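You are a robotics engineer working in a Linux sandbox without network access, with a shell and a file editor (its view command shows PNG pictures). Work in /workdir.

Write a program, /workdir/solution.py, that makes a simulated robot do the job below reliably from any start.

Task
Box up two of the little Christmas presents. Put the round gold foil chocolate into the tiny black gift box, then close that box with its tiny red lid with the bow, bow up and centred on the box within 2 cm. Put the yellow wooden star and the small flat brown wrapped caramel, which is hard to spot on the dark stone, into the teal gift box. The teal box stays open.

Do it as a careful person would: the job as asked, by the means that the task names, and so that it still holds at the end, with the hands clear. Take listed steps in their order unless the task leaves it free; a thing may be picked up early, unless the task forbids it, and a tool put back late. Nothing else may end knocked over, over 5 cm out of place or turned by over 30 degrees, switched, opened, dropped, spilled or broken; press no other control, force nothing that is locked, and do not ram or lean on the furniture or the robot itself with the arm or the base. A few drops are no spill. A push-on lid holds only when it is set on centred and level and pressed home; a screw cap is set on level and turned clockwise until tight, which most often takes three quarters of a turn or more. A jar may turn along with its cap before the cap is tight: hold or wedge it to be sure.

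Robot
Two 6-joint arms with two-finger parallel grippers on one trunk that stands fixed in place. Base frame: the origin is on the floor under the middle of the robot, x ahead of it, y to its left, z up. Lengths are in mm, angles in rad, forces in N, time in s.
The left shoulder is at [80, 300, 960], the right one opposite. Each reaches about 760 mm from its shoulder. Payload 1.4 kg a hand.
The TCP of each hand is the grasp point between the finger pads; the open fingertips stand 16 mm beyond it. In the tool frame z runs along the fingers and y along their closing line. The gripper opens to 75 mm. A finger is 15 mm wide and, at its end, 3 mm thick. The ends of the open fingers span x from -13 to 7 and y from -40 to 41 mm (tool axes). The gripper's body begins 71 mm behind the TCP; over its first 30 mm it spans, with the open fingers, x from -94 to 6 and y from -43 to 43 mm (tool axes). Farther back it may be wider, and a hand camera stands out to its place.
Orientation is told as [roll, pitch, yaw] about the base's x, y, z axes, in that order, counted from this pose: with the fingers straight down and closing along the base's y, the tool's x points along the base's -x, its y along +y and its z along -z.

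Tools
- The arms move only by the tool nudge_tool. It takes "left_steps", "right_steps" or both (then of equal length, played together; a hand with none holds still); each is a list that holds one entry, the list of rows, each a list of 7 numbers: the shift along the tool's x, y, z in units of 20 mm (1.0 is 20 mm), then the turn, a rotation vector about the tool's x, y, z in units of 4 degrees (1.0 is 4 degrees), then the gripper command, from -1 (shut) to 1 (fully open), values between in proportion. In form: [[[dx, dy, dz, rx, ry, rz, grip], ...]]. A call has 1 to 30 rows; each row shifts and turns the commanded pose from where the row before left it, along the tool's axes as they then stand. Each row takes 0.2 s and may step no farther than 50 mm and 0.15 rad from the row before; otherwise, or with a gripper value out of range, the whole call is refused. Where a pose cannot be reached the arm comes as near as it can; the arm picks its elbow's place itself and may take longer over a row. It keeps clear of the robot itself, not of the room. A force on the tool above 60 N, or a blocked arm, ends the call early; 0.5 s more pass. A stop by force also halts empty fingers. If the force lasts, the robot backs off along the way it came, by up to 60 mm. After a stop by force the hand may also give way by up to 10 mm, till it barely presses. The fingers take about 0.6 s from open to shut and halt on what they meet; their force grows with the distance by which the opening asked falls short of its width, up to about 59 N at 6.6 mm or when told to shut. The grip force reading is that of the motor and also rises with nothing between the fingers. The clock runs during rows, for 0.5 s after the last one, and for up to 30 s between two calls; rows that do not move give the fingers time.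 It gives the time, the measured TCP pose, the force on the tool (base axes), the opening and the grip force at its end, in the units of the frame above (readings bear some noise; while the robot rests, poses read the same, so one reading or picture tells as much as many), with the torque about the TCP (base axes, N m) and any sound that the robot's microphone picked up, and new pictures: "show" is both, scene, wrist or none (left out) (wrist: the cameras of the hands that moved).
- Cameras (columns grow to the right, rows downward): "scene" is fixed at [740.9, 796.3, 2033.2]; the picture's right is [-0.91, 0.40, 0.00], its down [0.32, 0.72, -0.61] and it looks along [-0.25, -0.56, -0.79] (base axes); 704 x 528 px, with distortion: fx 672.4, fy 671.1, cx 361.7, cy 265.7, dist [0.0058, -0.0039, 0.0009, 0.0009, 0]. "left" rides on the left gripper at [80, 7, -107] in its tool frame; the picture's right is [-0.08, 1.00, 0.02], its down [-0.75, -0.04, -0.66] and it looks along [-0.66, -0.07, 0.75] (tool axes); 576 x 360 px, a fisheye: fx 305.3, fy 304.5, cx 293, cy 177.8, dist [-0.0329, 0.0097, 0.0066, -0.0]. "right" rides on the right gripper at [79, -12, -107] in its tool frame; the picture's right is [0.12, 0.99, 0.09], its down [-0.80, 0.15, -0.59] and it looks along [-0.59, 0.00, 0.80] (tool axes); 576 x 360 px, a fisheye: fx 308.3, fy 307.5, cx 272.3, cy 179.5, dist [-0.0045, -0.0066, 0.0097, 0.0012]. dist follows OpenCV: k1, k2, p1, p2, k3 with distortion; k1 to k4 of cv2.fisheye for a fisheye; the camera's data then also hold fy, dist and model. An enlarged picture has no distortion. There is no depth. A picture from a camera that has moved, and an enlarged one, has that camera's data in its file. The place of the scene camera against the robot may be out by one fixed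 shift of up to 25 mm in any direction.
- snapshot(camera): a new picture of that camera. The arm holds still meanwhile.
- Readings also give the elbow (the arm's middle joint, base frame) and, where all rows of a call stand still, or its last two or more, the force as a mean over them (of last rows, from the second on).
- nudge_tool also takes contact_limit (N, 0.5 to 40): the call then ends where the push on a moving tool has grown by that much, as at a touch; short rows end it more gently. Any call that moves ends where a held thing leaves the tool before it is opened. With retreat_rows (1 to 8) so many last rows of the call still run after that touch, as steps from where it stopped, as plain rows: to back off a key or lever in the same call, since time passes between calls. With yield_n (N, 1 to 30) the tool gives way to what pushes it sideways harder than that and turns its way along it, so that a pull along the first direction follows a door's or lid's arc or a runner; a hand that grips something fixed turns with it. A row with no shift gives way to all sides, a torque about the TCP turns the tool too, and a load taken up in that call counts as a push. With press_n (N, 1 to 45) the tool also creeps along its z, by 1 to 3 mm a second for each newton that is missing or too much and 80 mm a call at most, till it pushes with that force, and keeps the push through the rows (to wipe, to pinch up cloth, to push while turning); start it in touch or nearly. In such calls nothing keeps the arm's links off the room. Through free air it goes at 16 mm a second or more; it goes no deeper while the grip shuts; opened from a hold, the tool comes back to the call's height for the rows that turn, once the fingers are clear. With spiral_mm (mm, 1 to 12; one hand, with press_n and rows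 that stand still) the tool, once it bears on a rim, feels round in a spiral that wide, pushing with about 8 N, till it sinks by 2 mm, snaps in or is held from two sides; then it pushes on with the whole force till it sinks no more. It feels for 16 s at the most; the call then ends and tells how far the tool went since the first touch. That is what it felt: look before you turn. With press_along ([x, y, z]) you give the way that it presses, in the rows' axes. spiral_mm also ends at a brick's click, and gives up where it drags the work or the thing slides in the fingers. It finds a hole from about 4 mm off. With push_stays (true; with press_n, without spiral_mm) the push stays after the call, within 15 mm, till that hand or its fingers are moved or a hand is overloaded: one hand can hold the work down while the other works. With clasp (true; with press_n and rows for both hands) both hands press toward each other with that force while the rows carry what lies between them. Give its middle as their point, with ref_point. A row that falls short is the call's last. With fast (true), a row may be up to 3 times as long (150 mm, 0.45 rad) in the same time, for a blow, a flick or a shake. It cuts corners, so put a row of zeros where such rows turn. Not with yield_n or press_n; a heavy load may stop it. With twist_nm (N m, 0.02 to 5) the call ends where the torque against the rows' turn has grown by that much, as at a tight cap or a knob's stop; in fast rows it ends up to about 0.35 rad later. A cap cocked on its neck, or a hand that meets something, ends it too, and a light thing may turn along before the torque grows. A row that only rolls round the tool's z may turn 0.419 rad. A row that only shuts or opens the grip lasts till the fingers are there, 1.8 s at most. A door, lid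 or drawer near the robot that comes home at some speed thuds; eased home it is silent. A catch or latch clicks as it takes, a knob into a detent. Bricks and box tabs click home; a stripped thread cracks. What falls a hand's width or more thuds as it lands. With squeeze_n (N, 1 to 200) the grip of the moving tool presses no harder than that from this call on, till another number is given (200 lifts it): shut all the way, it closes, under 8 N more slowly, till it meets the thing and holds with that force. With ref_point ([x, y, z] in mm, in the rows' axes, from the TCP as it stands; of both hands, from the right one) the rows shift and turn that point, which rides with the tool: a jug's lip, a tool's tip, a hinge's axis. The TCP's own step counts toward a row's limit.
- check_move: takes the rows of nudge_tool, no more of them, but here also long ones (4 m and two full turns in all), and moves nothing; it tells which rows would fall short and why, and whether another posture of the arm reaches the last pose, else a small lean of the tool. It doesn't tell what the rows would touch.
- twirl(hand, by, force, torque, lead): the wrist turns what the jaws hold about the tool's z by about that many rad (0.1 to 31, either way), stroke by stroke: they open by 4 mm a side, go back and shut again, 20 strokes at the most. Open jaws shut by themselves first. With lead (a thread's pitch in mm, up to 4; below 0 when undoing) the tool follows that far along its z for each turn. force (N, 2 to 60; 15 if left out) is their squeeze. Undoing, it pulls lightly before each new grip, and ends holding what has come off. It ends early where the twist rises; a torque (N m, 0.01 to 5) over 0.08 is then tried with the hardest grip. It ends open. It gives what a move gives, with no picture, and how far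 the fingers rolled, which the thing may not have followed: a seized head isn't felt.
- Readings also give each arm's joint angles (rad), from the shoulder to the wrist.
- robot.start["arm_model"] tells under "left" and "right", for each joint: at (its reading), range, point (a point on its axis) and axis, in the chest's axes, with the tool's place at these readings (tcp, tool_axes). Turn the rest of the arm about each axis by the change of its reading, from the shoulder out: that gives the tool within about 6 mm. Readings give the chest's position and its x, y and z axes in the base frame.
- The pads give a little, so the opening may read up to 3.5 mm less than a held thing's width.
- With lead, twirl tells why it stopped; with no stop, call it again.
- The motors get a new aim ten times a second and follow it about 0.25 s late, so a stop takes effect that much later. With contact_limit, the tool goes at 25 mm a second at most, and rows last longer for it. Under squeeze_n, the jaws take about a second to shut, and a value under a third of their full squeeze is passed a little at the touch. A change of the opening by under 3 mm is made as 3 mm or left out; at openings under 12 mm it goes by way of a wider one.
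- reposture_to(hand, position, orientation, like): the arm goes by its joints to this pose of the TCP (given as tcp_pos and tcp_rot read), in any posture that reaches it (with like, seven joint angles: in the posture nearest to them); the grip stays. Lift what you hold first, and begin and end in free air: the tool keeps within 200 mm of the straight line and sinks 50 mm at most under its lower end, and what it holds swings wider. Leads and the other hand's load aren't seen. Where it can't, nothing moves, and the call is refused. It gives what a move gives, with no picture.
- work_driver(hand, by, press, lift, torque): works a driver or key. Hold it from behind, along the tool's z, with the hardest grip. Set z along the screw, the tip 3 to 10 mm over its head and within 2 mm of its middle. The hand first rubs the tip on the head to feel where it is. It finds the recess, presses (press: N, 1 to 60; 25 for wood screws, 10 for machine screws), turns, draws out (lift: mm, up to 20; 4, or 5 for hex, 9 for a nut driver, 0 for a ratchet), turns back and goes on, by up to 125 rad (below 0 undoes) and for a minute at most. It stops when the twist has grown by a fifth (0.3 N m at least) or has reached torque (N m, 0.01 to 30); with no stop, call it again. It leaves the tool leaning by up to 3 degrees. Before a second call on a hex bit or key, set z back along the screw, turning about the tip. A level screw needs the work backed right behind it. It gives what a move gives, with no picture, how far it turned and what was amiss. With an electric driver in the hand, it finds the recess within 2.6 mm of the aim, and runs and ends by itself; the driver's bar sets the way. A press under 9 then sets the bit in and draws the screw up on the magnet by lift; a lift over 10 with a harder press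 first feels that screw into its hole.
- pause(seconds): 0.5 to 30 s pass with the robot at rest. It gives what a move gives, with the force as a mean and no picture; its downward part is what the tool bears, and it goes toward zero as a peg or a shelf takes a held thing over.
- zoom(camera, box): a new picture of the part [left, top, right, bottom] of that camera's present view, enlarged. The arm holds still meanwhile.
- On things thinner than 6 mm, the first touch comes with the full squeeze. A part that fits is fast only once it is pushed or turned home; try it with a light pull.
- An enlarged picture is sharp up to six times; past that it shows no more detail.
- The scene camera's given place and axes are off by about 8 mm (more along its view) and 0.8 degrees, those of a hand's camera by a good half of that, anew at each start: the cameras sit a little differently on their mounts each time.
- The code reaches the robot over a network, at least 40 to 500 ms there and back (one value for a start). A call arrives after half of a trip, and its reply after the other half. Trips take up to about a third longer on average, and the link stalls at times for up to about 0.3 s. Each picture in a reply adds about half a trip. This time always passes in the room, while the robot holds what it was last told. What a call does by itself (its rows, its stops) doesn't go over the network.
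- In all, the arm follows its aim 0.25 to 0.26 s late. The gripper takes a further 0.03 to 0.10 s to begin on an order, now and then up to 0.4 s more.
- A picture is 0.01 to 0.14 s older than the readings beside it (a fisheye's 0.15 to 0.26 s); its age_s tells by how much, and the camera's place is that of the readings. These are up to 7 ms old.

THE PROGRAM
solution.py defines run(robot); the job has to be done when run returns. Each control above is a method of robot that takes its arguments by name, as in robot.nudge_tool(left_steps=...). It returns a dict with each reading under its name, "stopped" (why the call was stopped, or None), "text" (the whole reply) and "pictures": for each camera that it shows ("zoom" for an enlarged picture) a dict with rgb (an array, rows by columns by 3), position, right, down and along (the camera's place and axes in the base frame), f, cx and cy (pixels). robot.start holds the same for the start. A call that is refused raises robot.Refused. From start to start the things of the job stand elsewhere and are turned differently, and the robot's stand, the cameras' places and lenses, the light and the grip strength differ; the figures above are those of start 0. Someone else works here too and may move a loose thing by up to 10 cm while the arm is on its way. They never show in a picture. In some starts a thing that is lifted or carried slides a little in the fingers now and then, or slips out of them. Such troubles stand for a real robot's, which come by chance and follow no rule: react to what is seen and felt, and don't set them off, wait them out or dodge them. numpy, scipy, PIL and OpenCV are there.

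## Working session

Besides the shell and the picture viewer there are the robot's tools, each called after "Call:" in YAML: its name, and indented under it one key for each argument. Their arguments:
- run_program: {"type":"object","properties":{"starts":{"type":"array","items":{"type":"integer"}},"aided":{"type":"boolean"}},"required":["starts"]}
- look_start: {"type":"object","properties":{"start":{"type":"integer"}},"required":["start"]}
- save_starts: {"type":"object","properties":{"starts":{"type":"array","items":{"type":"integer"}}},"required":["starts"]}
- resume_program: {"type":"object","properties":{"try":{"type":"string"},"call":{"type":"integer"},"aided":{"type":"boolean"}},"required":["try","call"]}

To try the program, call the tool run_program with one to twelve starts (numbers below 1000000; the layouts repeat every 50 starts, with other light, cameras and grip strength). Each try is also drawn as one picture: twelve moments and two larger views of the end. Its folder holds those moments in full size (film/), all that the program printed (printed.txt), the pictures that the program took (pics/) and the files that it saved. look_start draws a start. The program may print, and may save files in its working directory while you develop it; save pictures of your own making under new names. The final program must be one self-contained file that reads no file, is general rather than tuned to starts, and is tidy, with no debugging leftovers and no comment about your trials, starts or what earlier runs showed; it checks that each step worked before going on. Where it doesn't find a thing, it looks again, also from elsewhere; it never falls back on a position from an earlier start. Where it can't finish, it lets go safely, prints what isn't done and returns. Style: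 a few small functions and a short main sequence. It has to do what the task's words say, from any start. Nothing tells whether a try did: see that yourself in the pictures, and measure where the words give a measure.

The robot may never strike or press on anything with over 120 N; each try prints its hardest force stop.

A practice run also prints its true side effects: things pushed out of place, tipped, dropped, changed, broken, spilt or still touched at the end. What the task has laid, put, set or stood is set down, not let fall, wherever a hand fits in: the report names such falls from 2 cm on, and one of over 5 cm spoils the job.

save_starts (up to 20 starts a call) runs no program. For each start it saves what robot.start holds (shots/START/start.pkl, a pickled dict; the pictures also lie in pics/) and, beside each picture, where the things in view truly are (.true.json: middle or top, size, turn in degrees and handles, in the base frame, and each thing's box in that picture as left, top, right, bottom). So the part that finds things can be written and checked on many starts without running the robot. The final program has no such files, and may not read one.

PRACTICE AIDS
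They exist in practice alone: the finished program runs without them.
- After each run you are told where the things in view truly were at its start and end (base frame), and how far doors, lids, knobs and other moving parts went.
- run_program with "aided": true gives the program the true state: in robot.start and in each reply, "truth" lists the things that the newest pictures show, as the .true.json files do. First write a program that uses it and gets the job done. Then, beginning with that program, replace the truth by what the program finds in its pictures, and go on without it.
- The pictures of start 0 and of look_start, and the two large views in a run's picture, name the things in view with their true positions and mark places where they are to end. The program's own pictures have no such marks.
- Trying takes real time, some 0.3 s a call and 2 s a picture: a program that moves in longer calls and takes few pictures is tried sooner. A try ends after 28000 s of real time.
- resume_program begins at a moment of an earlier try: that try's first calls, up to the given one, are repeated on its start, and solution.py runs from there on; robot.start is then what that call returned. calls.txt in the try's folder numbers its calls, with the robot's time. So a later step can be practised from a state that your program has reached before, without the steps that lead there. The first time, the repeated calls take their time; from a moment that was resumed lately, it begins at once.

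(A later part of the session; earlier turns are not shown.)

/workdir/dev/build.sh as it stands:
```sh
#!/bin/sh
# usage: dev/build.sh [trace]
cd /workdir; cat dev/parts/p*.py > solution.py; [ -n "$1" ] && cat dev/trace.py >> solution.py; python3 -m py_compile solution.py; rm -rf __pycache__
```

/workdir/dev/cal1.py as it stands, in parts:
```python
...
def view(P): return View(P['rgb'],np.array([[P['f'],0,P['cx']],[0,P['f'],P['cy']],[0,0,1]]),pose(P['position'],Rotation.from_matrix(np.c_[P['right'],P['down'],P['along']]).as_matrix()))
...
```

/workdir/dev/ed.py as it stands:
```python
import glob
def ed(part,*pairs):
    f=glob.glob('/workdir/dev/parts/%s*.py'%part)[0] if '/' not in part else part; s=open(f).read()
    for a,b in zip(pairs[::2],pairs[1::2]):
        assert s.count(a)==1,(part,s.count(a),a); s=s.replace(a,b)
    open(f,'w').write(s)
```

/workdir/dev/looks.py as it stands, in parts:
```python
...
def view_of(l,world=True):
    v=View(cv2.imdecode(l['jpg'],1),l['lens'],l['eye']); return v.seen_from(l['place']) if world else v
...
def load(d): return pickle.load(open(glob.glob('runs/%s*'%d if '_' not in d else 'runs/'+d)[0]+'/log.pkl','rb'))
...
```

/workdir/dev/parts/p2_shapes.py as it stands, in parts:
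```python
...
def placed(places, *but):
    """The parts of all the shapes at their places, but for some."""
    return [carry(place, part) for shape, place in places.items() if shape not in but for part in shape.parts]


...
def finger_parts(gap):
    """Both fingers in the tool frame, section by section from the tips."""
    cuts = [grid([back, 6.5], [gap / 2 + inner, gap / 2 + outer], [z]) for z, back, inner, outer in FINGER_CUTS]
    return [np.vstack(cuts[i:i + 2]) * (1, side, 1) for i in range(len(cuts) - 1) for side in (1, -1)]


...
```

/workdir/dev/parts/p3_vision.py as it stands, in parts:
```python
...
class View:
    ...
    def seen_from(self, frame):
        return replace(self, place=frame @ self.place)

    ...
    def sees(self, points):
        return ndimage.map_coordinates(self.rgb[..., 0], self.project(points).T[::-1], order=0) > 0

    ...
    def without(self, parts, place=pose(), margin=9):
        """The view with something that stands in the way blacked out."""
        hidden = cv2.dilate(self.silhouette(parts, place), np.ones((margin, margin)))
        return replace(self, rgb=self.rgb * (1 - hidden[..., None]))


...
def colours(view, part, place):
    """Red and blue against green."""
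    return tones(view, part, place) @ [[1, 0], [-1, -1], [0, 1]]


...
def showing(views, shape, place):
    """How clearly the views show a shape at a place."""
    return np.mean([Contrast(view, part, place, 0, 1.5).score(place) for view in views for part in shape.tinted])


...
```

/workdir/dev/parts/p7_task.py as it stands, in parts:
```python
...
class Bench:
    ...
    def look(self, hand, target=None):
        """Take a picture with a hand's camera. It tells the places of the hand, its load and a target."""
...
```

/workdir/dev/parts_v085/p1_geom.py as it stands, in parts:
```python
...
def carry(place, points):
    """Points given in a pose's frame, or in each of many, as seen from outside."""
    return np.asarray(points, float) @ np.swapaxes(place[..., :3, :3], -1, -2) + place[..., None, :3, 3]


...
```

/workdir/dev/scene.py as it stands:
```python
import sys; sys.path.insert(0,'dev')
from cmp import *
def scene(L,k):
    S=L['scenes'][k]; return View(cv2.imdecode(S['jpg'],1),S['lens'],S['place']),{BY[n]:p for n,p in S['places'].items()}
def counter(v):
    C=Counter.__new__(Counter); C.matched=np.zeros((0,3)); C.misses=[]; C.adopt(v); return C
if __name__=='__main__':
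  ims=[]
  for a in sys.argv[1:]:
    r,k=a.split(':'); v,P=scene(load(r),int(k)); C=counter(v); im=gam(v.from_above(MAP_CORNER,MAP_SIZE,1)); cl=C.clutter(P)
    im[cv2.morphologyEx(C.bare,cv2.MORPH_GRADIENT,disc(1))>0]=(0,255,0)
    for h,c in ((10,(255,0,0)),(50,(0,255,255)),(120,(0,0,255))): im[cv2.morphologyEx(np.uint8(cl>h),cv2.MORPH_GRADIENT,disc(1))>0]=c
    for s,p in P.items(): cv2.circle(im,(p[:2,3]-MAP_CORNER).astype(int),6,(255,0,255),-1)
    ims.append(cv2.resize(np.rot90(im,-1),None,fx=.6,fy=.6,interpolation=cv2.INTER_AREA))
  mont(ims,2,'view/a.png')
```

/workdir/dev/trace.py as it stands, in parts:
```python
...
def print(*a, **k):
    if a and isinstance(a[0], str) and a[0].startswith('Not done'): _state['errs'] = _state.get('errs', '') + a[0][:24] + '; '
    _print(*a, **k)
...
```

View /workdir/view/a.png

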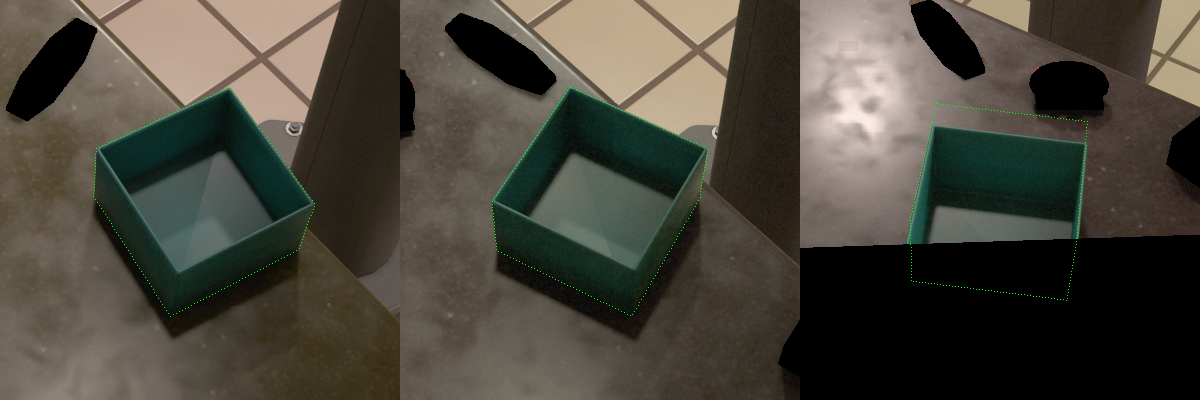

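```bash
cd /workdir && python3 - <<'E'
import sys; sys.path.insert(0,'dev')
from ed import ed
ed('p2','period=np.pi / 2, sure=0.35)','period=np.pi / 2, sure=0.35, clear=0.58)')
ed('p3','''def fit(views, shape, place, ways''','''def colour_of(views, shape, place):
    """A thing's colour in the first view in which nothing hides it, or else in the last one."""
    core = shape.corners * (0.5, 0.5, 1)
    free = (view for view in views
            if view.sees(carry(place, core)).mean() > 0.5 and showing([view], shape, place) > 0.7 * shape.sure)
    return np.nanmedian(colours(next(free, views[-1]), core, place), (0, 1))


def fit(views, shape, place, ways''')
ed('p7','''        self.look(hand)
        place, hold = self.places[thing]''','''        views = [self.counter.view.without(placed(self.places, thing)), self.look(hand)]
        place, hold = self.places[thing]''',
'''        core = colours(self.counter.view, thing.corners * (0.5, 0.5, 1), place)
        self.colours.setdefault(thing, np.nanmedian(core, (0, 1)))
''','''        self.colours.setdefault(thing, colour_of(views, thing, place))
''')
E
dev/build.sh t; awk 'length>120' dev/parts/*.py
cat > /tmp/c.py <<'E'
import sys; sys.path.insert(0,'dev')
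from scene import *
np.set_printoptions(precision=2)
for r in sorted(glob.glob('runs/088_*')):
    L=load(r[5:]); o=r[14:]
    for n in ('chocolate','lid','star','caramel'):
        i=next(i for i,l in enumerate(L['looks']) if l['load']==n)-1; l=L['looks'][i]
        k=max(k for k,S in enumerate(L['scenes']) if S['n']<=l['n']); v,_=scene(L,k); P={BY[a]:p for a,p in l['places'].items()}; s=BY[n]
        w=view_of(l,False).without(finger_parts(l['gap'])).seen_from(l['place'])
        o+=' | %s %s %s'%(n[:4],colour_of([v.without(placed(P,s)),w],s,P[s]),colour_of([w],s,P[s]))
    print(o)
E
python3 /tmp/c.py
```

```text
4508 | choc [ 0.28 -0.71] [ 0.25 -0.78] | lid [ 0.85 -0.29] [ 0.85 -0.29] | star [ 0.23 -0.83] [ 0.21 -1.2 ] | cara [ 0.32 -0.49] [ 0.29 -0.44]
4709 | choc [ 0.22 -0.78] [ 0.26 -0.7 ] | lid [ 1.17 -0.1 ] [ 0.73 -0.12] | star [ 0.26 -1.17] [ 0.31 -1.59] | cara [ 0.27 -0.35] [ 0.41 -0.4 ]
5208 | choc [ 0.29 -0.86] [ 0.25 -0.8 ] | lid [ 1.48 -0.34] [ 1.48 -0.34] | star [ 0.25 -1.04] [ 0.34 -1.41] | cara [ 0.31 -0.62] [ 0.33 -0.6 ]
5358 | choc [ 0.29 -0.81] [ 0.31 -0.86] | lid [ 1.38 -0.23] [ 1.22 -0.31] | star [ 0.3  -1.31] [ 0.28 -1.4 ] | cara [ 0.28 -0.37] [ 0.32 -0.36]
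5425 | choc [ 0.1  -0.61] [ 0.15 -0.74] | lid [1.13 0.06] [1.19 0.08] | star [ 0.18 -1.63] [ 0.33 -1.32] | cara [ 0.24 -0.32] [ 0.34 -0.37]
5532 | choc [ 0.33 -0.65] [ 0.37 -0.66] | lid [ 1.31 -0.18] [ 1.51 -0.23] | star [ 0.34 -1.12] [ 0.36 -1.38] | cara [ 0.32 -0.39] [ 0.42 -0.4 ]
5634 | choc [ 0.24 -0.71] [ 0.43 -0.92] | lid [ 1.24 -0.23] [ 0.98 -0.25] | star [ 0.32 -1.13] [ 0.31 -1.26] | cara [ 0.27 -0.49] [ 0.24 -0.45]
5735 | choc [ 0.28 -0.69] [ 0.32 -0.7 ] | lid [1.45 0.31] [1.32 0.14] | star [ 0.35 -0.84] [ 0.39 -0.79] | cara [ 0.28 -0.27] [ 0.29 -0.3 ]
5843 | choc [ 0.19 -0.76] [ 0.41 -1.04] | lid [ 1.15 -0.37] [ 0.91 -0.34] | star [ 0.26 -1.5 ] [ 0.18 -1.34] | cara [ 0.29 -0.51] [ 0.21 -0.43]
5948 | choc [ 0.3  -0.79] [ 0.37 -0.84] | lid [ 1.29 -0.11] [ 1.27 -0.07] | star [ 0.27 -1.08] [ 0.37 -1.02] | cara [ 0.26 -0.35] [ 0.24 -0.38]
6039 | choc [ 0.31 -0.72] [ 0.47 -0.68] | lid [1.5  0.23] [ 0.77 -0.03] | star [ 0.39 -0.98] [ 0.52 -0.75] | cara [ 0.38 -0.3 ] [ 0.38 -0.32]
6103 | choc [ 0.29 -0.8 ] [ 0.27 -0.72] | lid [1.29 0.24] [1.32 0.3 ] | star [ 0.31 -0.8 ] [ 0.34 -0.96] | cara [ 0.34 -0.32] [ 0.32 -0.33]
```

Call:
run_program:
  starts: [4508,5208,6204,6305,6407,6512,6613,6714,6815,6917,7019,7121]

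```text
start 4508: the program ran to its end; ended at 632 s after 356 calls; force stops 0; side effects: none; picture: runs/089_start4508/film.png
truly, at the start (base frame, mm): foil chocolate middle [501.0, -145.0, 916.0], turned -64.0 degrees; small gift box middle [496.0, -301.0, 921.0], turned 163.0 degrees; lid with a bow middle [485.0, 329.0, 917.0], turned -137.0 degrees; wooden star middle [423.0, -242.0, 915.0], turned 37.0 degrees; gift box middle [494.0, 214.0, 938.0], turned -21.0 degrees; wrapped caramel middle [427.0, 77.0, 917.0], turned 1.0 degrees; front packing tape middle [624.0, -326.0, 992.0], turned -89.0 degrees; marker pen middle [677.0, -127.0, 916.0], turned -99.0 degrees; mug middle [600.0, 328.0, 956.0], turned -165.0 degrees; top kitchen chest drawer middle [629.0, -29.0, 775.0], slid to 0.0 (shut 0.0, open 585.0); box lid middle [470.0, -646.0, 928.0], turned -135.0 degrees; marker cap middle [729.0, -136.0, 915.0], turned -99.0 degrees
truly, at the end (base frame, mm): foil chocolate middle [499.0, -302.0, 920.0], turned 4.0 degrees; small gift box middle [497.0, -301.0, 921.0], turned 162.0 degrees; lid with a bow middle [496.0, -300.0, 942.0], turned 162.0 degrees; wooden star middle [496.0, 217.0, 919.0], turned -39.0 degrees; gift box middle [494.0, 214.0, 938.0], turned -21.0 degrees; wrapped caramel middle [495.0, 214.0, 937.0], turned 133.0 degrees; box lid middle [470.0, -646.0, 928.0], turned -135.0 degrees
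truly, parts that move: top kitchen chest drawer slides from 0 (shut) to 585 (open) mm: 0 at the start, 0 to 0 on the way, 0 at the end; second kitchen chest drawer slides from 0 (shut) to 585 (open) mm: 0 at the start, 0 to 0 on the way, 0 at the end
                                                                                                                                                                                                                                                                                                                                                                                                                                                                                                                                                                                                                                                                                                                                                                                                                                                                                                                                                                                                                                                                                                                                                                                                                                                                                                                                                                                                                                                                                                                                                                                                                                                                                                                                                                                                                                                                                                                                                                                                                                                                                                                                                                                                                                    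                                                                                                                                                                                                                                                                                  #95 AROUND lid; #245 the star is not where it was;  real 994 s cpu 182 mb 331

start 5208: the program ran to its end; ended at 492 s after 325 calls; force stops 0; side effects: none; picture: runs/089_start5208/film.png
truly, at the start (base frame, mm): foil chocolate middle [501.0, -145.0, 916.0], turned -64.0 degrees; small gift box middle [496.0, -301.0, 921.0], turned 163.0 degrees; lid with a bow middle [485.0, 329.0, 917.0], turned -137.0 degrees; wooden star middle [423.0, -242.0, 915.0], turned 37.0 degrees; gift box middle [494.0, 214.0, 938.0], turned -21.0 degrees; wrapped caramel middle [427.0, 77.0, 917.0], turned 1.0 degrees; front packing tape middle [624.0, -326.0, 992.0], turned -89.0 degrees; marker pen middle [677.0, -127.0, 916.0], turned -99.0 degrees; mug middle [600.0, 328.0, 956.0], turned -165.0 degrees; top kitchen chest drawer middle [629.0, -29.0, 775.0], slid to 0.0 (shut 0.0, open 585.0); box lid middle [470.0, -646.0, 928.0], turned -135.0 degrees; marker cap middle [729.0, -136.0, 915.0], turned -99.0 degrees
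truly, at the end (base frame, mm): foil chocolate middle [497.0, -301.0, 920.0], turned -33.0 degrees; small gift box middle [496.0, -301.0, 921.0], turned 163.0 degrees; lid with a bow middle [495.0, -301.0, 942.0], turned -17.0 degrees; wooden star middle [491.0, 215.0, 919.0], turned 33.0 degrees; gift box middle [494.0, 214.0, 938.0], turned -21.0 degrees; wrapped caramel middle [492.0, 217.0, 937.0], turned 43.0 degrees; box lid middle [470.0, -646.0, 928.0], turned -135.0 degrees
truly, parts that move: top kitchen chest drawer slides from 0 (shut) to 585 (open) mm: 0 at the start, 0 to 0 on the way, 0 at the end; second kitchen chest drawer slides from 0 (shut) to 585 (open) mm: 0 at the start, 0 to 0 on the way, 0 at the end
                                                                                                                                                                                                                                                                                                                                                                                                                                                                                                                                                                                                                                                                                                                                                                                                                                                                                                                                                                                                                                                                                                                                                                                                                                                                                                                                                                                                                                                                                                                                                                                                                                                                                                                        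                                                                                                                                                                                                                                                                                                                                                                                                                                                                                                                                                                                                                                                                                                                                                                                                                                 #99 AROUND lid;  real 791 s cpu 122 mb 333

start 6204: the program ran to its end; ended at 424 s after 247 calls; force stops 0; side effects: none; picture: runs/089_start6204/film.png
truly, at the start (base frame, mm): foil chocolate middle [404.0, -180.0, 920.0], turned -55.0 degrees; small gift box middle [521.0, -283.0, 925.0], turned -154.0 degrees; lid with a bow middle [587.0, -178.0, 921.0], turned 49.0 degrees; wooden star middle [511.0, 327.0, 920.0], turned 117.0 degrees; gift box middle [603.0, 95.0, 943.0], turned -172.0 degrees; wrapped caramel middle [414.0, 141.0, 921.0], turned 5.0 degrees; front packing tape middle [648.0, -336.0, 997.0], turned -88.0 degrees; marker pen middle [699.0, -136.0, 920.0], turned -98.0 degrees; box lid middle [559.0, -657.0, 933.0], turned -116.0 degrees; top kitchen chest drawer middle [648.0, -39.0, 779.0], slid to 0.0 (shut 0.0, open 585.0); mug middle [733.0, 335.0, 961.0], turned -88.0 degrees
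truly, at the end (base frame, mm): foil chocolate middle [520.0, -283.0, 924.0], turned -34.0 degrees; small gift box middle [521.0, -283.0, 925.0], turned -154.0 degrees; lid with a bow middle [522.0, -284.0, 946.0], turned 26.0 degrees; wooden star middle [599.0, 85.0, 924.0], turned -120.0 degrees; gift box middle [601.0, 94.0, 943.0], turned -173.0 degrees; wrapped caramel middle [599.0, 94.0, 941.0], turned 70.0 degrees
truly, parts that move: top kitchen chest drawer slides from 0 (shut) to 585 (open) mm: 0 at the start, 0 to 0 on the way, 0 at the end; second kitchen chest drawer slides from 0 (shut) to 585 (open) mm: 0 at the start, 0 to 0 on the way, 0 at the end
                                                                                                                                                                                                                                                                                                                                                                                                                                                                                                                                                                                                                                                                                                                                                                                                                                                                                                                                                                                                                                                                                                                                                                                                                                                                                                                                                                                                                                                                                                                                                                                                                                                                                                                                                                                      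                                                                                                                                                                                                                                                                                                                                                                                                                                                                                                                                                                                                                                                                                                                                                                                     real 681 s cpu 99 mb 318

start 6305: the program ran to its end; ended at 577 s after 352 calls; force stops 0; side effects: none; picture: runs/089_start6305/film.png
truly, at the start (base frame, mm): foil chocolate middle [685.0, -152.0, 921.0], turned -40.0 degrees; small gift box middle [713.0, -365.0, 926.0], turned -33.0 degrees; lid with a bow middle [507.0, 252.0, 922.0], turned -118.0 degrees; wooden star middle [559.0, -246.0, 921.0], turned 46.0 degrees; gift box middle [713.0, 144.0, 944.0], turned 4.0 degrees; wrapped caramel middle [518.0, 8.0, 922.0], turned -142.0 degrees; front packing tape middle [773.0, -361.0, 998.0], turned -85.0 degrees; marker pen middle [814.0, -159.0, 921.0], turned -95.0 degrees; top kitchen chest drawer middle [759.0, -64.0, 781.0], slid to 0.0 (shut 0.0, open 585.0)
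truly, at the end (base frame, mm): foil chocolate middle [720.0, -367.0, 925.0], turned -5.0 degrees; small gift box middle [716.0, -363.0, 926.0], turned -48.0 degrees; lid with a bow middle [715.0, -363.0, 947.0], turned 132.0 degrees; wooden star middle [707.0, 137.0, 925.0], turned 75.0 degrees; gift box middle [714.0, 144.0, 944.0], turned 3.0 degrees; wrapped caramel middle [714.0, 144.0, 942.0], turned -107.0 degrees
truly, parts that move: top kitchen chest drawer slides from 0 (shut) to 585 (open) mm: 0 at the start, 0 to 0 on the way, 0 at the end; second kitchen chest drawer slides from 0 (shut) to 585 (open) mm: 0 at the start, 0 to 0 on the way, 0 at the end
                                                                                                                                                                                                                                                                                                                                                                                                                                                                                                                                                                                                                                                                                                                                                                                                                                                                                                                                                                                                                                                                                                                                                                                                                                                                                                                                                                                                                                                                                                                                                                                                                                                                                                                                                                                       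                                                                                                                                                                                                                                                                                                                                                                                                                                                                                                                                                                                                                                                                                                                                               #221 the star is not where it was;  real 900 s cpu 136 mb 329

start 6407: the program ran to its end; ended at 324 s after 229 calls; force stops 0; side effects: none; picture: runs/089_start6407/film.png
truly, at the start (base frame, mm): foil chocolate middle [616.0, -69.0, 924.0], turned 41.0 degrees; small gift box middle [501.0, -324.0, 929.0], turned 143.0 degrees; lid with a bow middle [650.0, -211.0, 925.0], turned 91.0 degrees; wooden star middle [530.0, 306.0, 923.0], turned 0.0 degrees; gift box middle [692.0, 225.0, 946.0], turned 83.0 degrees; wrapped caramel middle [529.0, 182.0, 925.0], turned -102.0 degrees; box lid middle [530.0, -560.0, 936.0], turned -71.0 degrees; teaspoon middle [841.0, 220.0, 919.0], turned 171.0 degrees; front packing tape middle [717.0, -249.0, 1000.0], turned -93.0 degrees; top kitchen chest drawer middle [745.0, 47.0, 783.0], slid to 0.0 (shut 0.0, open 585.0)
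truly, at the end (base frame, mm): foil chocolate middle [507.0, -325.0, 928.0], turned -5.0 degrees; small gift box middle [504.0, -322.0, 929.0], turned 133.0 degrees; lid with a bow middle [505.0, -321.0, 950.0], turned 133.0 degrees; wooden star middle [699.0, 225.0, 927.0], turned -70.0 degrees; gift box middle [692.0, 225.0, 946.0], turned 83.0 degrees; wrapped caramel middle [690.0, 226.0, 945.0], turned -79.0 degrees; box lid middle [530.0, -560.0, 936.0], turned -71.0 degrees
truly, parts that move: top kitchen chest drawer slides from 0 (shut) to 585 (open) mm: 0 at the start, 0 to 0 on the way, 0 at the end; second kitchen chest drawer slides from 0 (shut) to 585 (open) mm: 0 at the start, 0 to 0 on the way, 0 at the end
                                                                                                                                                                                                                                                                                                                                                                                                                                                                                                                                                                                                                                                                                                                                                                                                                                                                                                                                                                                                                                                                                                                                                                                                                                                                                                                                                                                                                                                                                                                                                                                                                                                                                                                         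                                                                                                                                                                                                                                                                                                                                                                                                                                                                                                                                                                                                                                                                                                                                                                                                                                                  real 551 s cpu 64 mb 322

start 6512: the program ran to its end; ended at 366 s after 228 calls; force stops 0; side effects: none; picture: runs/089_start6512/film.png
truly, at the start (base frame, mm): foil chocolate middle [532.0, -98.0, 927.0], turned -41.0 degrees; small gift box middle [442.0, -182.0, 932.0], turned -146.0 degrees; lid with a bow middle [580.0, -349.0, 928.0], turned -81.0 degrees; wooden star middle [426.0, 303.0, 926.0], turned 135.0 degrees; gift box middle [597.0, 100.0, 949.0], turned 14.0 degrees; wrapped caramel middle [440.0, 144.0, 928.0], turned 60.0 degrees; front packing tape middle [660.0, -292.0, 1003.0], turned -89.0 degrees; mug middle [717.0, 344.0, 967.0], turned -158.0 degrees; box lid middle [518.0, -688.0, 939.0], turned -66.0 degrees; marker pen middle [713.0, -93.0, 927.0], turned -99.0 degrees
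truly, at the end (base frame, mm): foil chocolate middle [442.0, -182.0, 931.0], turned -110.0 degrees; small gift box middle [442.0, -182.0, 932.0], turned -146.0 degrees; lid with a bow middle [442.0, -183.0, 955.0], turned -143.0 degrees; wooden star middle [590.0, 101.0, 930.0], turned 138.0 degrees; gift box middle [597.0, 100.0, 949.0], turned 14.0 degrees; wrapped caramel middle [595.0, 97.0, 948.0], turned 76.0 degrees; box lid middle [518.0, -688.0, 939.0], turned -66.0 degrees
truly, parts that move: top kitchen chest drawer slides from 0 (shut) to 585 (open) mm: 0 at the start, 0 to 0 on the way, 0 at the end; second kitchen chest drawer slides from 0 (shut) to 585 (open) mm: 0 at the start, 0 to 0 on the way, 0 at the end
                                                                                                                                                                                                                                                                                                                                                                                                                                                                                                                                                                                                                                                                                                                                                                                                                                                                                                                                                                                                                                                                                                                                                                                                                                                                                                                                                                                                                                                                                                                                                                                                                                                                                                                       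                                                                                                                                                                                                                                                                                                                                                                                                                                                                                                                                                                                                                                                                                                                                                                                                                                #131 AROUND star;  real 669 s cpu 111 mb 307

start 6613: the program ran to its end; ended at 477 s after 297 calls; force stops 0; side effects: none; picture: runs/089_start6613/film.png
truly, at the start (base frame, mm): foil chocolate middle [555.0, -206.0, 919.0], turned 67.0 degrees; small gift box middle [657.0, -79.0, 923.0], turned -124.0 degrees; lid with a bow middle [519.0, -402.0, 920.0], turned 146.0 degrees; wooden star middle [547.0, 307.0, 918.0], turned -6.0 degrees; gift box middle [702.0, 64.0, 941.0], turned -2.0 degrees; wrapped caramel middle [533.0, -57.0, 919.0], turned -19.0 degrees; front packing tape middle [739.0, -322.0, 995.0], turned -90.0 degrees; box lid middle [539.0, -692.0, 931.0], turned -95.0 degrees; marker pen middle [798.0, -124.0, 919.0], turned -100.0 degrees
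truly, at the end (base frame, mm): foil chocolate middle [664.0, -74.0, 923.0], turned 90.0 degrees; small gift box middle [662.0, -81.0, 923.0], turned -118.0 degrees; lid with a bow middle [662.0, -80.0, 944.0], turned -118.0 degrees; wooden star middle [704.0, 63.0, 922.0], turned -78.0 degrees; gift box middle [701.0, 62.0, 941.0], turned -1.0 degrees; wrapped caramel middle [700.0, 61.0, 939.0], turned -71.0 degrees; box lid middle [539.0, -692.0, 931.0], turned -95.0 degrees
truly, parts that move: top kitchen chest drawer slides from 0 (shut) to 585 (open) mm: 0 at the start, 0 to 0 on the way, 0 at the end; second kitchen chest drawer slides from 0 (shut) to 585 (open) mm: 0 at the start, 0 to 0 on the way, 0 at the end
                                                                                                                                                                                                                                                                                                                                                                                                                                                                                                                                                                                                                                                                                                                                                                                                                                                                                                                                                                                                                                                                                                                                                                                                                                                                                                                                                                                                                                                                                                                                                                                                                                                                                                                             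                                                                                                                                                                                                                                                                                                                                                                                                                                                                                                                                                                                                                                                                                                                                                                                                      #193 the caramel is not where it was;  real 784 s cpu 130 mb 324

start 6714: the program ran to its end; ended at 552 s after 312 calls; force stops 0; side effects: none; picture: runs/089_start6714/film.png
truly, at the start (base frame, mm): foil chocolate middle [579.0, -162.0, 910.0], turned 95.0 degrees; small gift box middle [571.0, -349.0, 915.0], turned 177.0 degrees; lid with a bow middle [710.0, -285.0, 911.0], turned -79.0 degrees; wooden star middle [558.0, 305.0, 909.0], turned 95.0 degrees; gift box middle [612.0, 148.0, 932.0], turned -32.0 degrees; wrapped caramel middle [527.0, 6.0, 911.0], turned -14.0 degrees; front packing tape middle [767.0, -348.0, 986.0], turned -90.0 degrees; mug middle [792.0, 329.0, 950.0], turned -69.0 degrees; marker pen middle [825.0, -150.0, 910.0], turned -100.0 degrees
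truly, at the end (base frame, mm): foil chocolate middle [573.0, -348.0, 914.0], turned -16.0 degrees; small gift box middle [571.0, -349.0, 915.0], turned 177.0 degrees; lid with a bow middle [571.0, -349.0, 938.0], turned 177.0 degrees; wooden star middle [609.0, 148.0, 913.0], turned 68.0 degrees; gift box middle [612.0, 148.0, 932.0], turned -32.0 degrees; wrapped caramel middle [606.0, 142.0, 931.0], turned -67.0 degrees
truly, parts that move: top kitchen chest drawer slides from 0 (shut) to 585 (open) mm: 0 at the start, 0 to 0 on the way, 0 at the end; second kitchen chest drawer slides from 0 (shut) to 585 (open) mm: 0 at the start, 0 to 0 on the way, 0 at the end
                                                                                                                                                                                                                                                                                                                                                                                                                                                                                                                                                                                                                                                                                                                                                                                                                                                                                                                                                                                                                                                                                                                                                                                                                                                                                                                                                                                                                                                                                                                                                                                                                                                                                                                                                                                     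                                                                                                                                                                                                                                                                                                                                                                                                                                                                                                                                                                                                                                                                                                                                                                                     real 837 s cpu 103 mb 339

start 6815: the program ran to its end; ended at 346 s after 227 calls; force stops 0; side effects: none; picture: runs/089_start6815/film.png
truly, at the start (base frame, mm): foil chocolate middle [425.0, 28.0, 926.0], turned -58.0 degrees; small gift box middle [618.0, -302.0, 931.0], turned -118.0 degrees; lid with a bow middle [586.0, -82.0, 927.0], turned 143.0 degrees; wooden star middle [519.0, 422.0, 925.0], turned -72.0 degrees; gift box middle [602.0, 165.0, 948.0], turned 0.0 degrees; wrapped caramel middle [477.0, 96.0, 927.0], turned -138.0 degrees; front packing tape middle [690.0, -227.0, 1002.0], turned -83.0 degrees; box lid middle [629.0, -556.0, 938.0], turned -111.0 degrees
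truly, at the end (base frame, mm): foil chocolate middle [618.0, -303.0, 930.0], turned -77.0 degrees; small gift box middle [619.0, -303.0, 931.0], turned -118.0 degrees; lid with a bow middle [619.0, -303.0, 954.0], turned 61.0 degrees; wooden star middle [612.0, 166.0, 929.0], turned -74.0 degrees; gift box middle [605.0, 164.0, 948.0], turned 0.0 degrees; wrapped caramel middle [603.0, 166.0, 947.0], turned -124.0 degrees
truly, parts that move: top kitchen chest drawer slides from 0 (shut) to 585 (open) mm: 0 at the start, 0 to 0 on the way, 0 at the end; second kitchen chest drawer slides from 0 (shut) to 585 (open) mm: 0 at the start, 0 to 0 on the way, 0 at the end; filter tap handle turns from 0 (shut) to 90 (open) degrees: -0 at the start, -0 to -0 on the way, -0 at the end
                                                                                                                                                                                                                                                                                                                                                                                                                                                                                                                                                                                                                                                                                                                                                                                                                                                                                                                                                                                                                                                                                                                                                                                                                                                                                                                                                                                                                                                                                                                                                                                                                                                                    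                                                                                                                                                                                                                                                                                                                                                                                                                                                                                                                                                                                                                                                                                                                                                                                                                                                                                                       real 567 s cpu 68 mb 320

start 6917: the program ran to its end; ended at 370 s after 273 calls; force stops 0; side effects: none; picture: runs/089_start6917/film.png
truly, at the start (base frame, mm): foil chocolate middle [587.0, -144.0, 919.0], turned -49.0 degrees; small gift box middle [479.0, -389.0, 924.0], turned -130.0 degrees; lid with a bow middle [413.0, 328.0, 920.0], turned -63.0 degrees; wooden star middle [401.0, -53.0, 918.0], turned 109.0 degrees; gift box middle [589.0, 223.0, 941.0], turned -158.0 degrees; wrapped caramel middle [403.0, 238.0, 920.0], turned 86.0 degrees; front packing tape middle [630.0, -270.0, 995.0], turned -88.0 degrees; box lid middle [489.0, -658.0, 931.0], turned -127.0 degrees; marker pen middle [682.0, -70.0, 919.0], turned -98.0 degrees; mug middle [653.0, 403.0, 959.0], turned -144.0 degrees
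truly, at the end (base frame, mm): foil chocolate middle [479.0, -391.0, 923.0], turned -68.0 degrees; small gift box middle [479.0, -390.0, 924.0], turned -129.0 degrees; lid with a bow middle [479.0, -389.0, 947.0], turned 51.0 degrees; wooden star middle [593.0, 218.0, 922.0], turned -106.0 degrees; gift box middle [589.0, 223.0, 941.0], turned -158.0 degrees; wrapped caramel middle [595.0, 219.0, 940.0], turned 86.0 degrees; box lid middle [489.0, -658.0, 931.0], turned -127.0 degrees
truly, parts that move: top kitchen chest drawer slides from 0 (shut) to 585 (open) mm: 0 at the start, 0 to 0 on the way, 0 at the end; second kitchen chest drawer slides from 0 (shut) to 585 (open) mm: 0 at the start, 0 to 0 on the way, 0 at the end
                                                                                                                                                                                                                                                                                                                                                                                                                                                                                                                                                                                                                                                                                                                                                                                                                                                                                                                                                                                                                                                                                                                                                                                                                                                                                                                                                                                                                                                                                                                                                                                                                                                                                                                     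                                                                                                                                                                                                                                                                                                                                                                                                                                                                                                                                                                                                                                                                                                                                                                                                                                                      real 641 s cpu 85 mb 329

start 7019: the program ran to its end; ended at 710 s after 408 calls; force stops 0; side effects: none; picture: runs/089_start7019/film.png
truly, at the start (base frame, mm): foil chocolate middle [498.0, -40.0, 920.0], turned -50.0 degrees; small gift box middle [546.0, -321.0, 925.0], turned 10.0 degrees; lid with a bow middle [486.0, 253.0, 921.0], turned 121.0 degrees; wooden star middle [722.0, -270.0, 919.0], turned -51.0 degrees; gift box middle [696.0, 87.0, 942.0], turned -73.0 degrees; wrapped caramel middle [563.0, -42.0, 921.0], turned 144.0 degrees; front packing tape middle [775.0, -345.0, 996.0], turned -84.0 degrees; mug middle [706.0, 284.0, 960.0], turned -87.0 degrees; marker pen middle [812.0, -142.0, 920.0], turned -94.0 degrees
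truly, at the end (base frame, mm): foil chocolate middle [547.0, -323.0, 924.0], turned -121.0 degrees; small gift box middle [545.0, -322.0, 925.0], turned 11.0 degrees; lid with a bow middle [545.0, -322.0, 948.0], turned 14.0 degrees; wooden star middle [702.0, 90.0, 923.0], turned -74.0 degrees; gift box middle [698.0, 89.0, 942.0], turned -74.0 degrees; wrapped caramel middle [698.0, 90.0, 941.0], turned 103.0 degrees
truly, parts that move: top kitchen chest drawer slides from 0 (shut) to 585 (open) mm: 0 at the start, 0 to 0 on the way, 0 at the end; second kitchen chest drawer slides from 0 (shut) to 585 (open) mm: 0 at the start, 0 to 0 on the way, 0 at the end
                                                                                                                                                                                                                                                                                                                                                                                                                                                                                                                                                                                                                                                                                                                                                                                                                                                                                                                                                                                                                                                                                                                                                                                                                                                                                                                                                                                                                                                                                                                                                                                                                                                                                                                                                                                        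                                                                                                                                                                                                                                                                                                                                                                                                                                                                                                                                                                                                                                                                                                                                                                                  real 978 s cpu 115 mb 358

start 7121: the program ran to its end; ended at 426 s after 293 calls; force stops 0; side effects: none; picture: runs/089_start7121/film.png
truly, at the start (base frame, mm): foil chocolate middle [418.0, -279.0, 926.0], turned -92.0 degrees; small gift box middle [616.0, -271.0, 931.0], turned -145.0 degrees; lid with a bow middle [422.0, 237.0, 927.0], turned 16.0 degrees; wooden star middle [489.0, -317.0, 925.0], turned 34.0 degrees; gift box middle [588.0, 35.0, 948.0], turned -10.0 degrees; wrapped caramel middle [451.0, -31.0, 927.0], turned 141.0 degrees; box lid middle [532.0, -750.0, 938.0], turned -60.0 degrees; front packing tape middle [667.0, -405.0, 1002.0], turned -86.0 degrees
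truly, at the end (base frame, mm): foil chocolate middle [617.0, -275.0, 930.0], turned -63.0 degrees; small gift box middle [618.0, -275.0, 931.0], turned -145.0 degrees; lid with a bow middle [618.0, -275.0, 952.0], turned -145.0 degrees; wooden star middle [576.0, 30.0, 929.0], turned 120.0 degrees; gift box middle [587.0, 36.0, 948.0], turned -10.0 degrees; wrapped caramel middle [584.0, 31.0, 947.0], turned 142.0 degrees
truly, parts that move: top kitchen chest drawer slides from 0 (shut) to 585 (open) mm: 0 at the start, 0 to 0 on the way, 0 at the end; second kitchen chest drawer slides from 0 (shut) to 585 (open) mm: 0 at the start, 0 to 0 on the way, 0 at the end
                                                                                                                                                                                                                                                                                                                                                                                                                                                                                                                                                                                                                                                                                                                                                                                                                                                                                                                                                                                                                                                                                                                                                                                                                                                                                                                                                                                                                                                                                                                                                                                                                                                                                                                                                                                     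                                                                                                                                                                                                                                                                                                                                                                                                                                                                                                                                                                                                                                                                                                                                             #62 the chocolate is not where it was;  real 783 s cpu 129 mb 326
```

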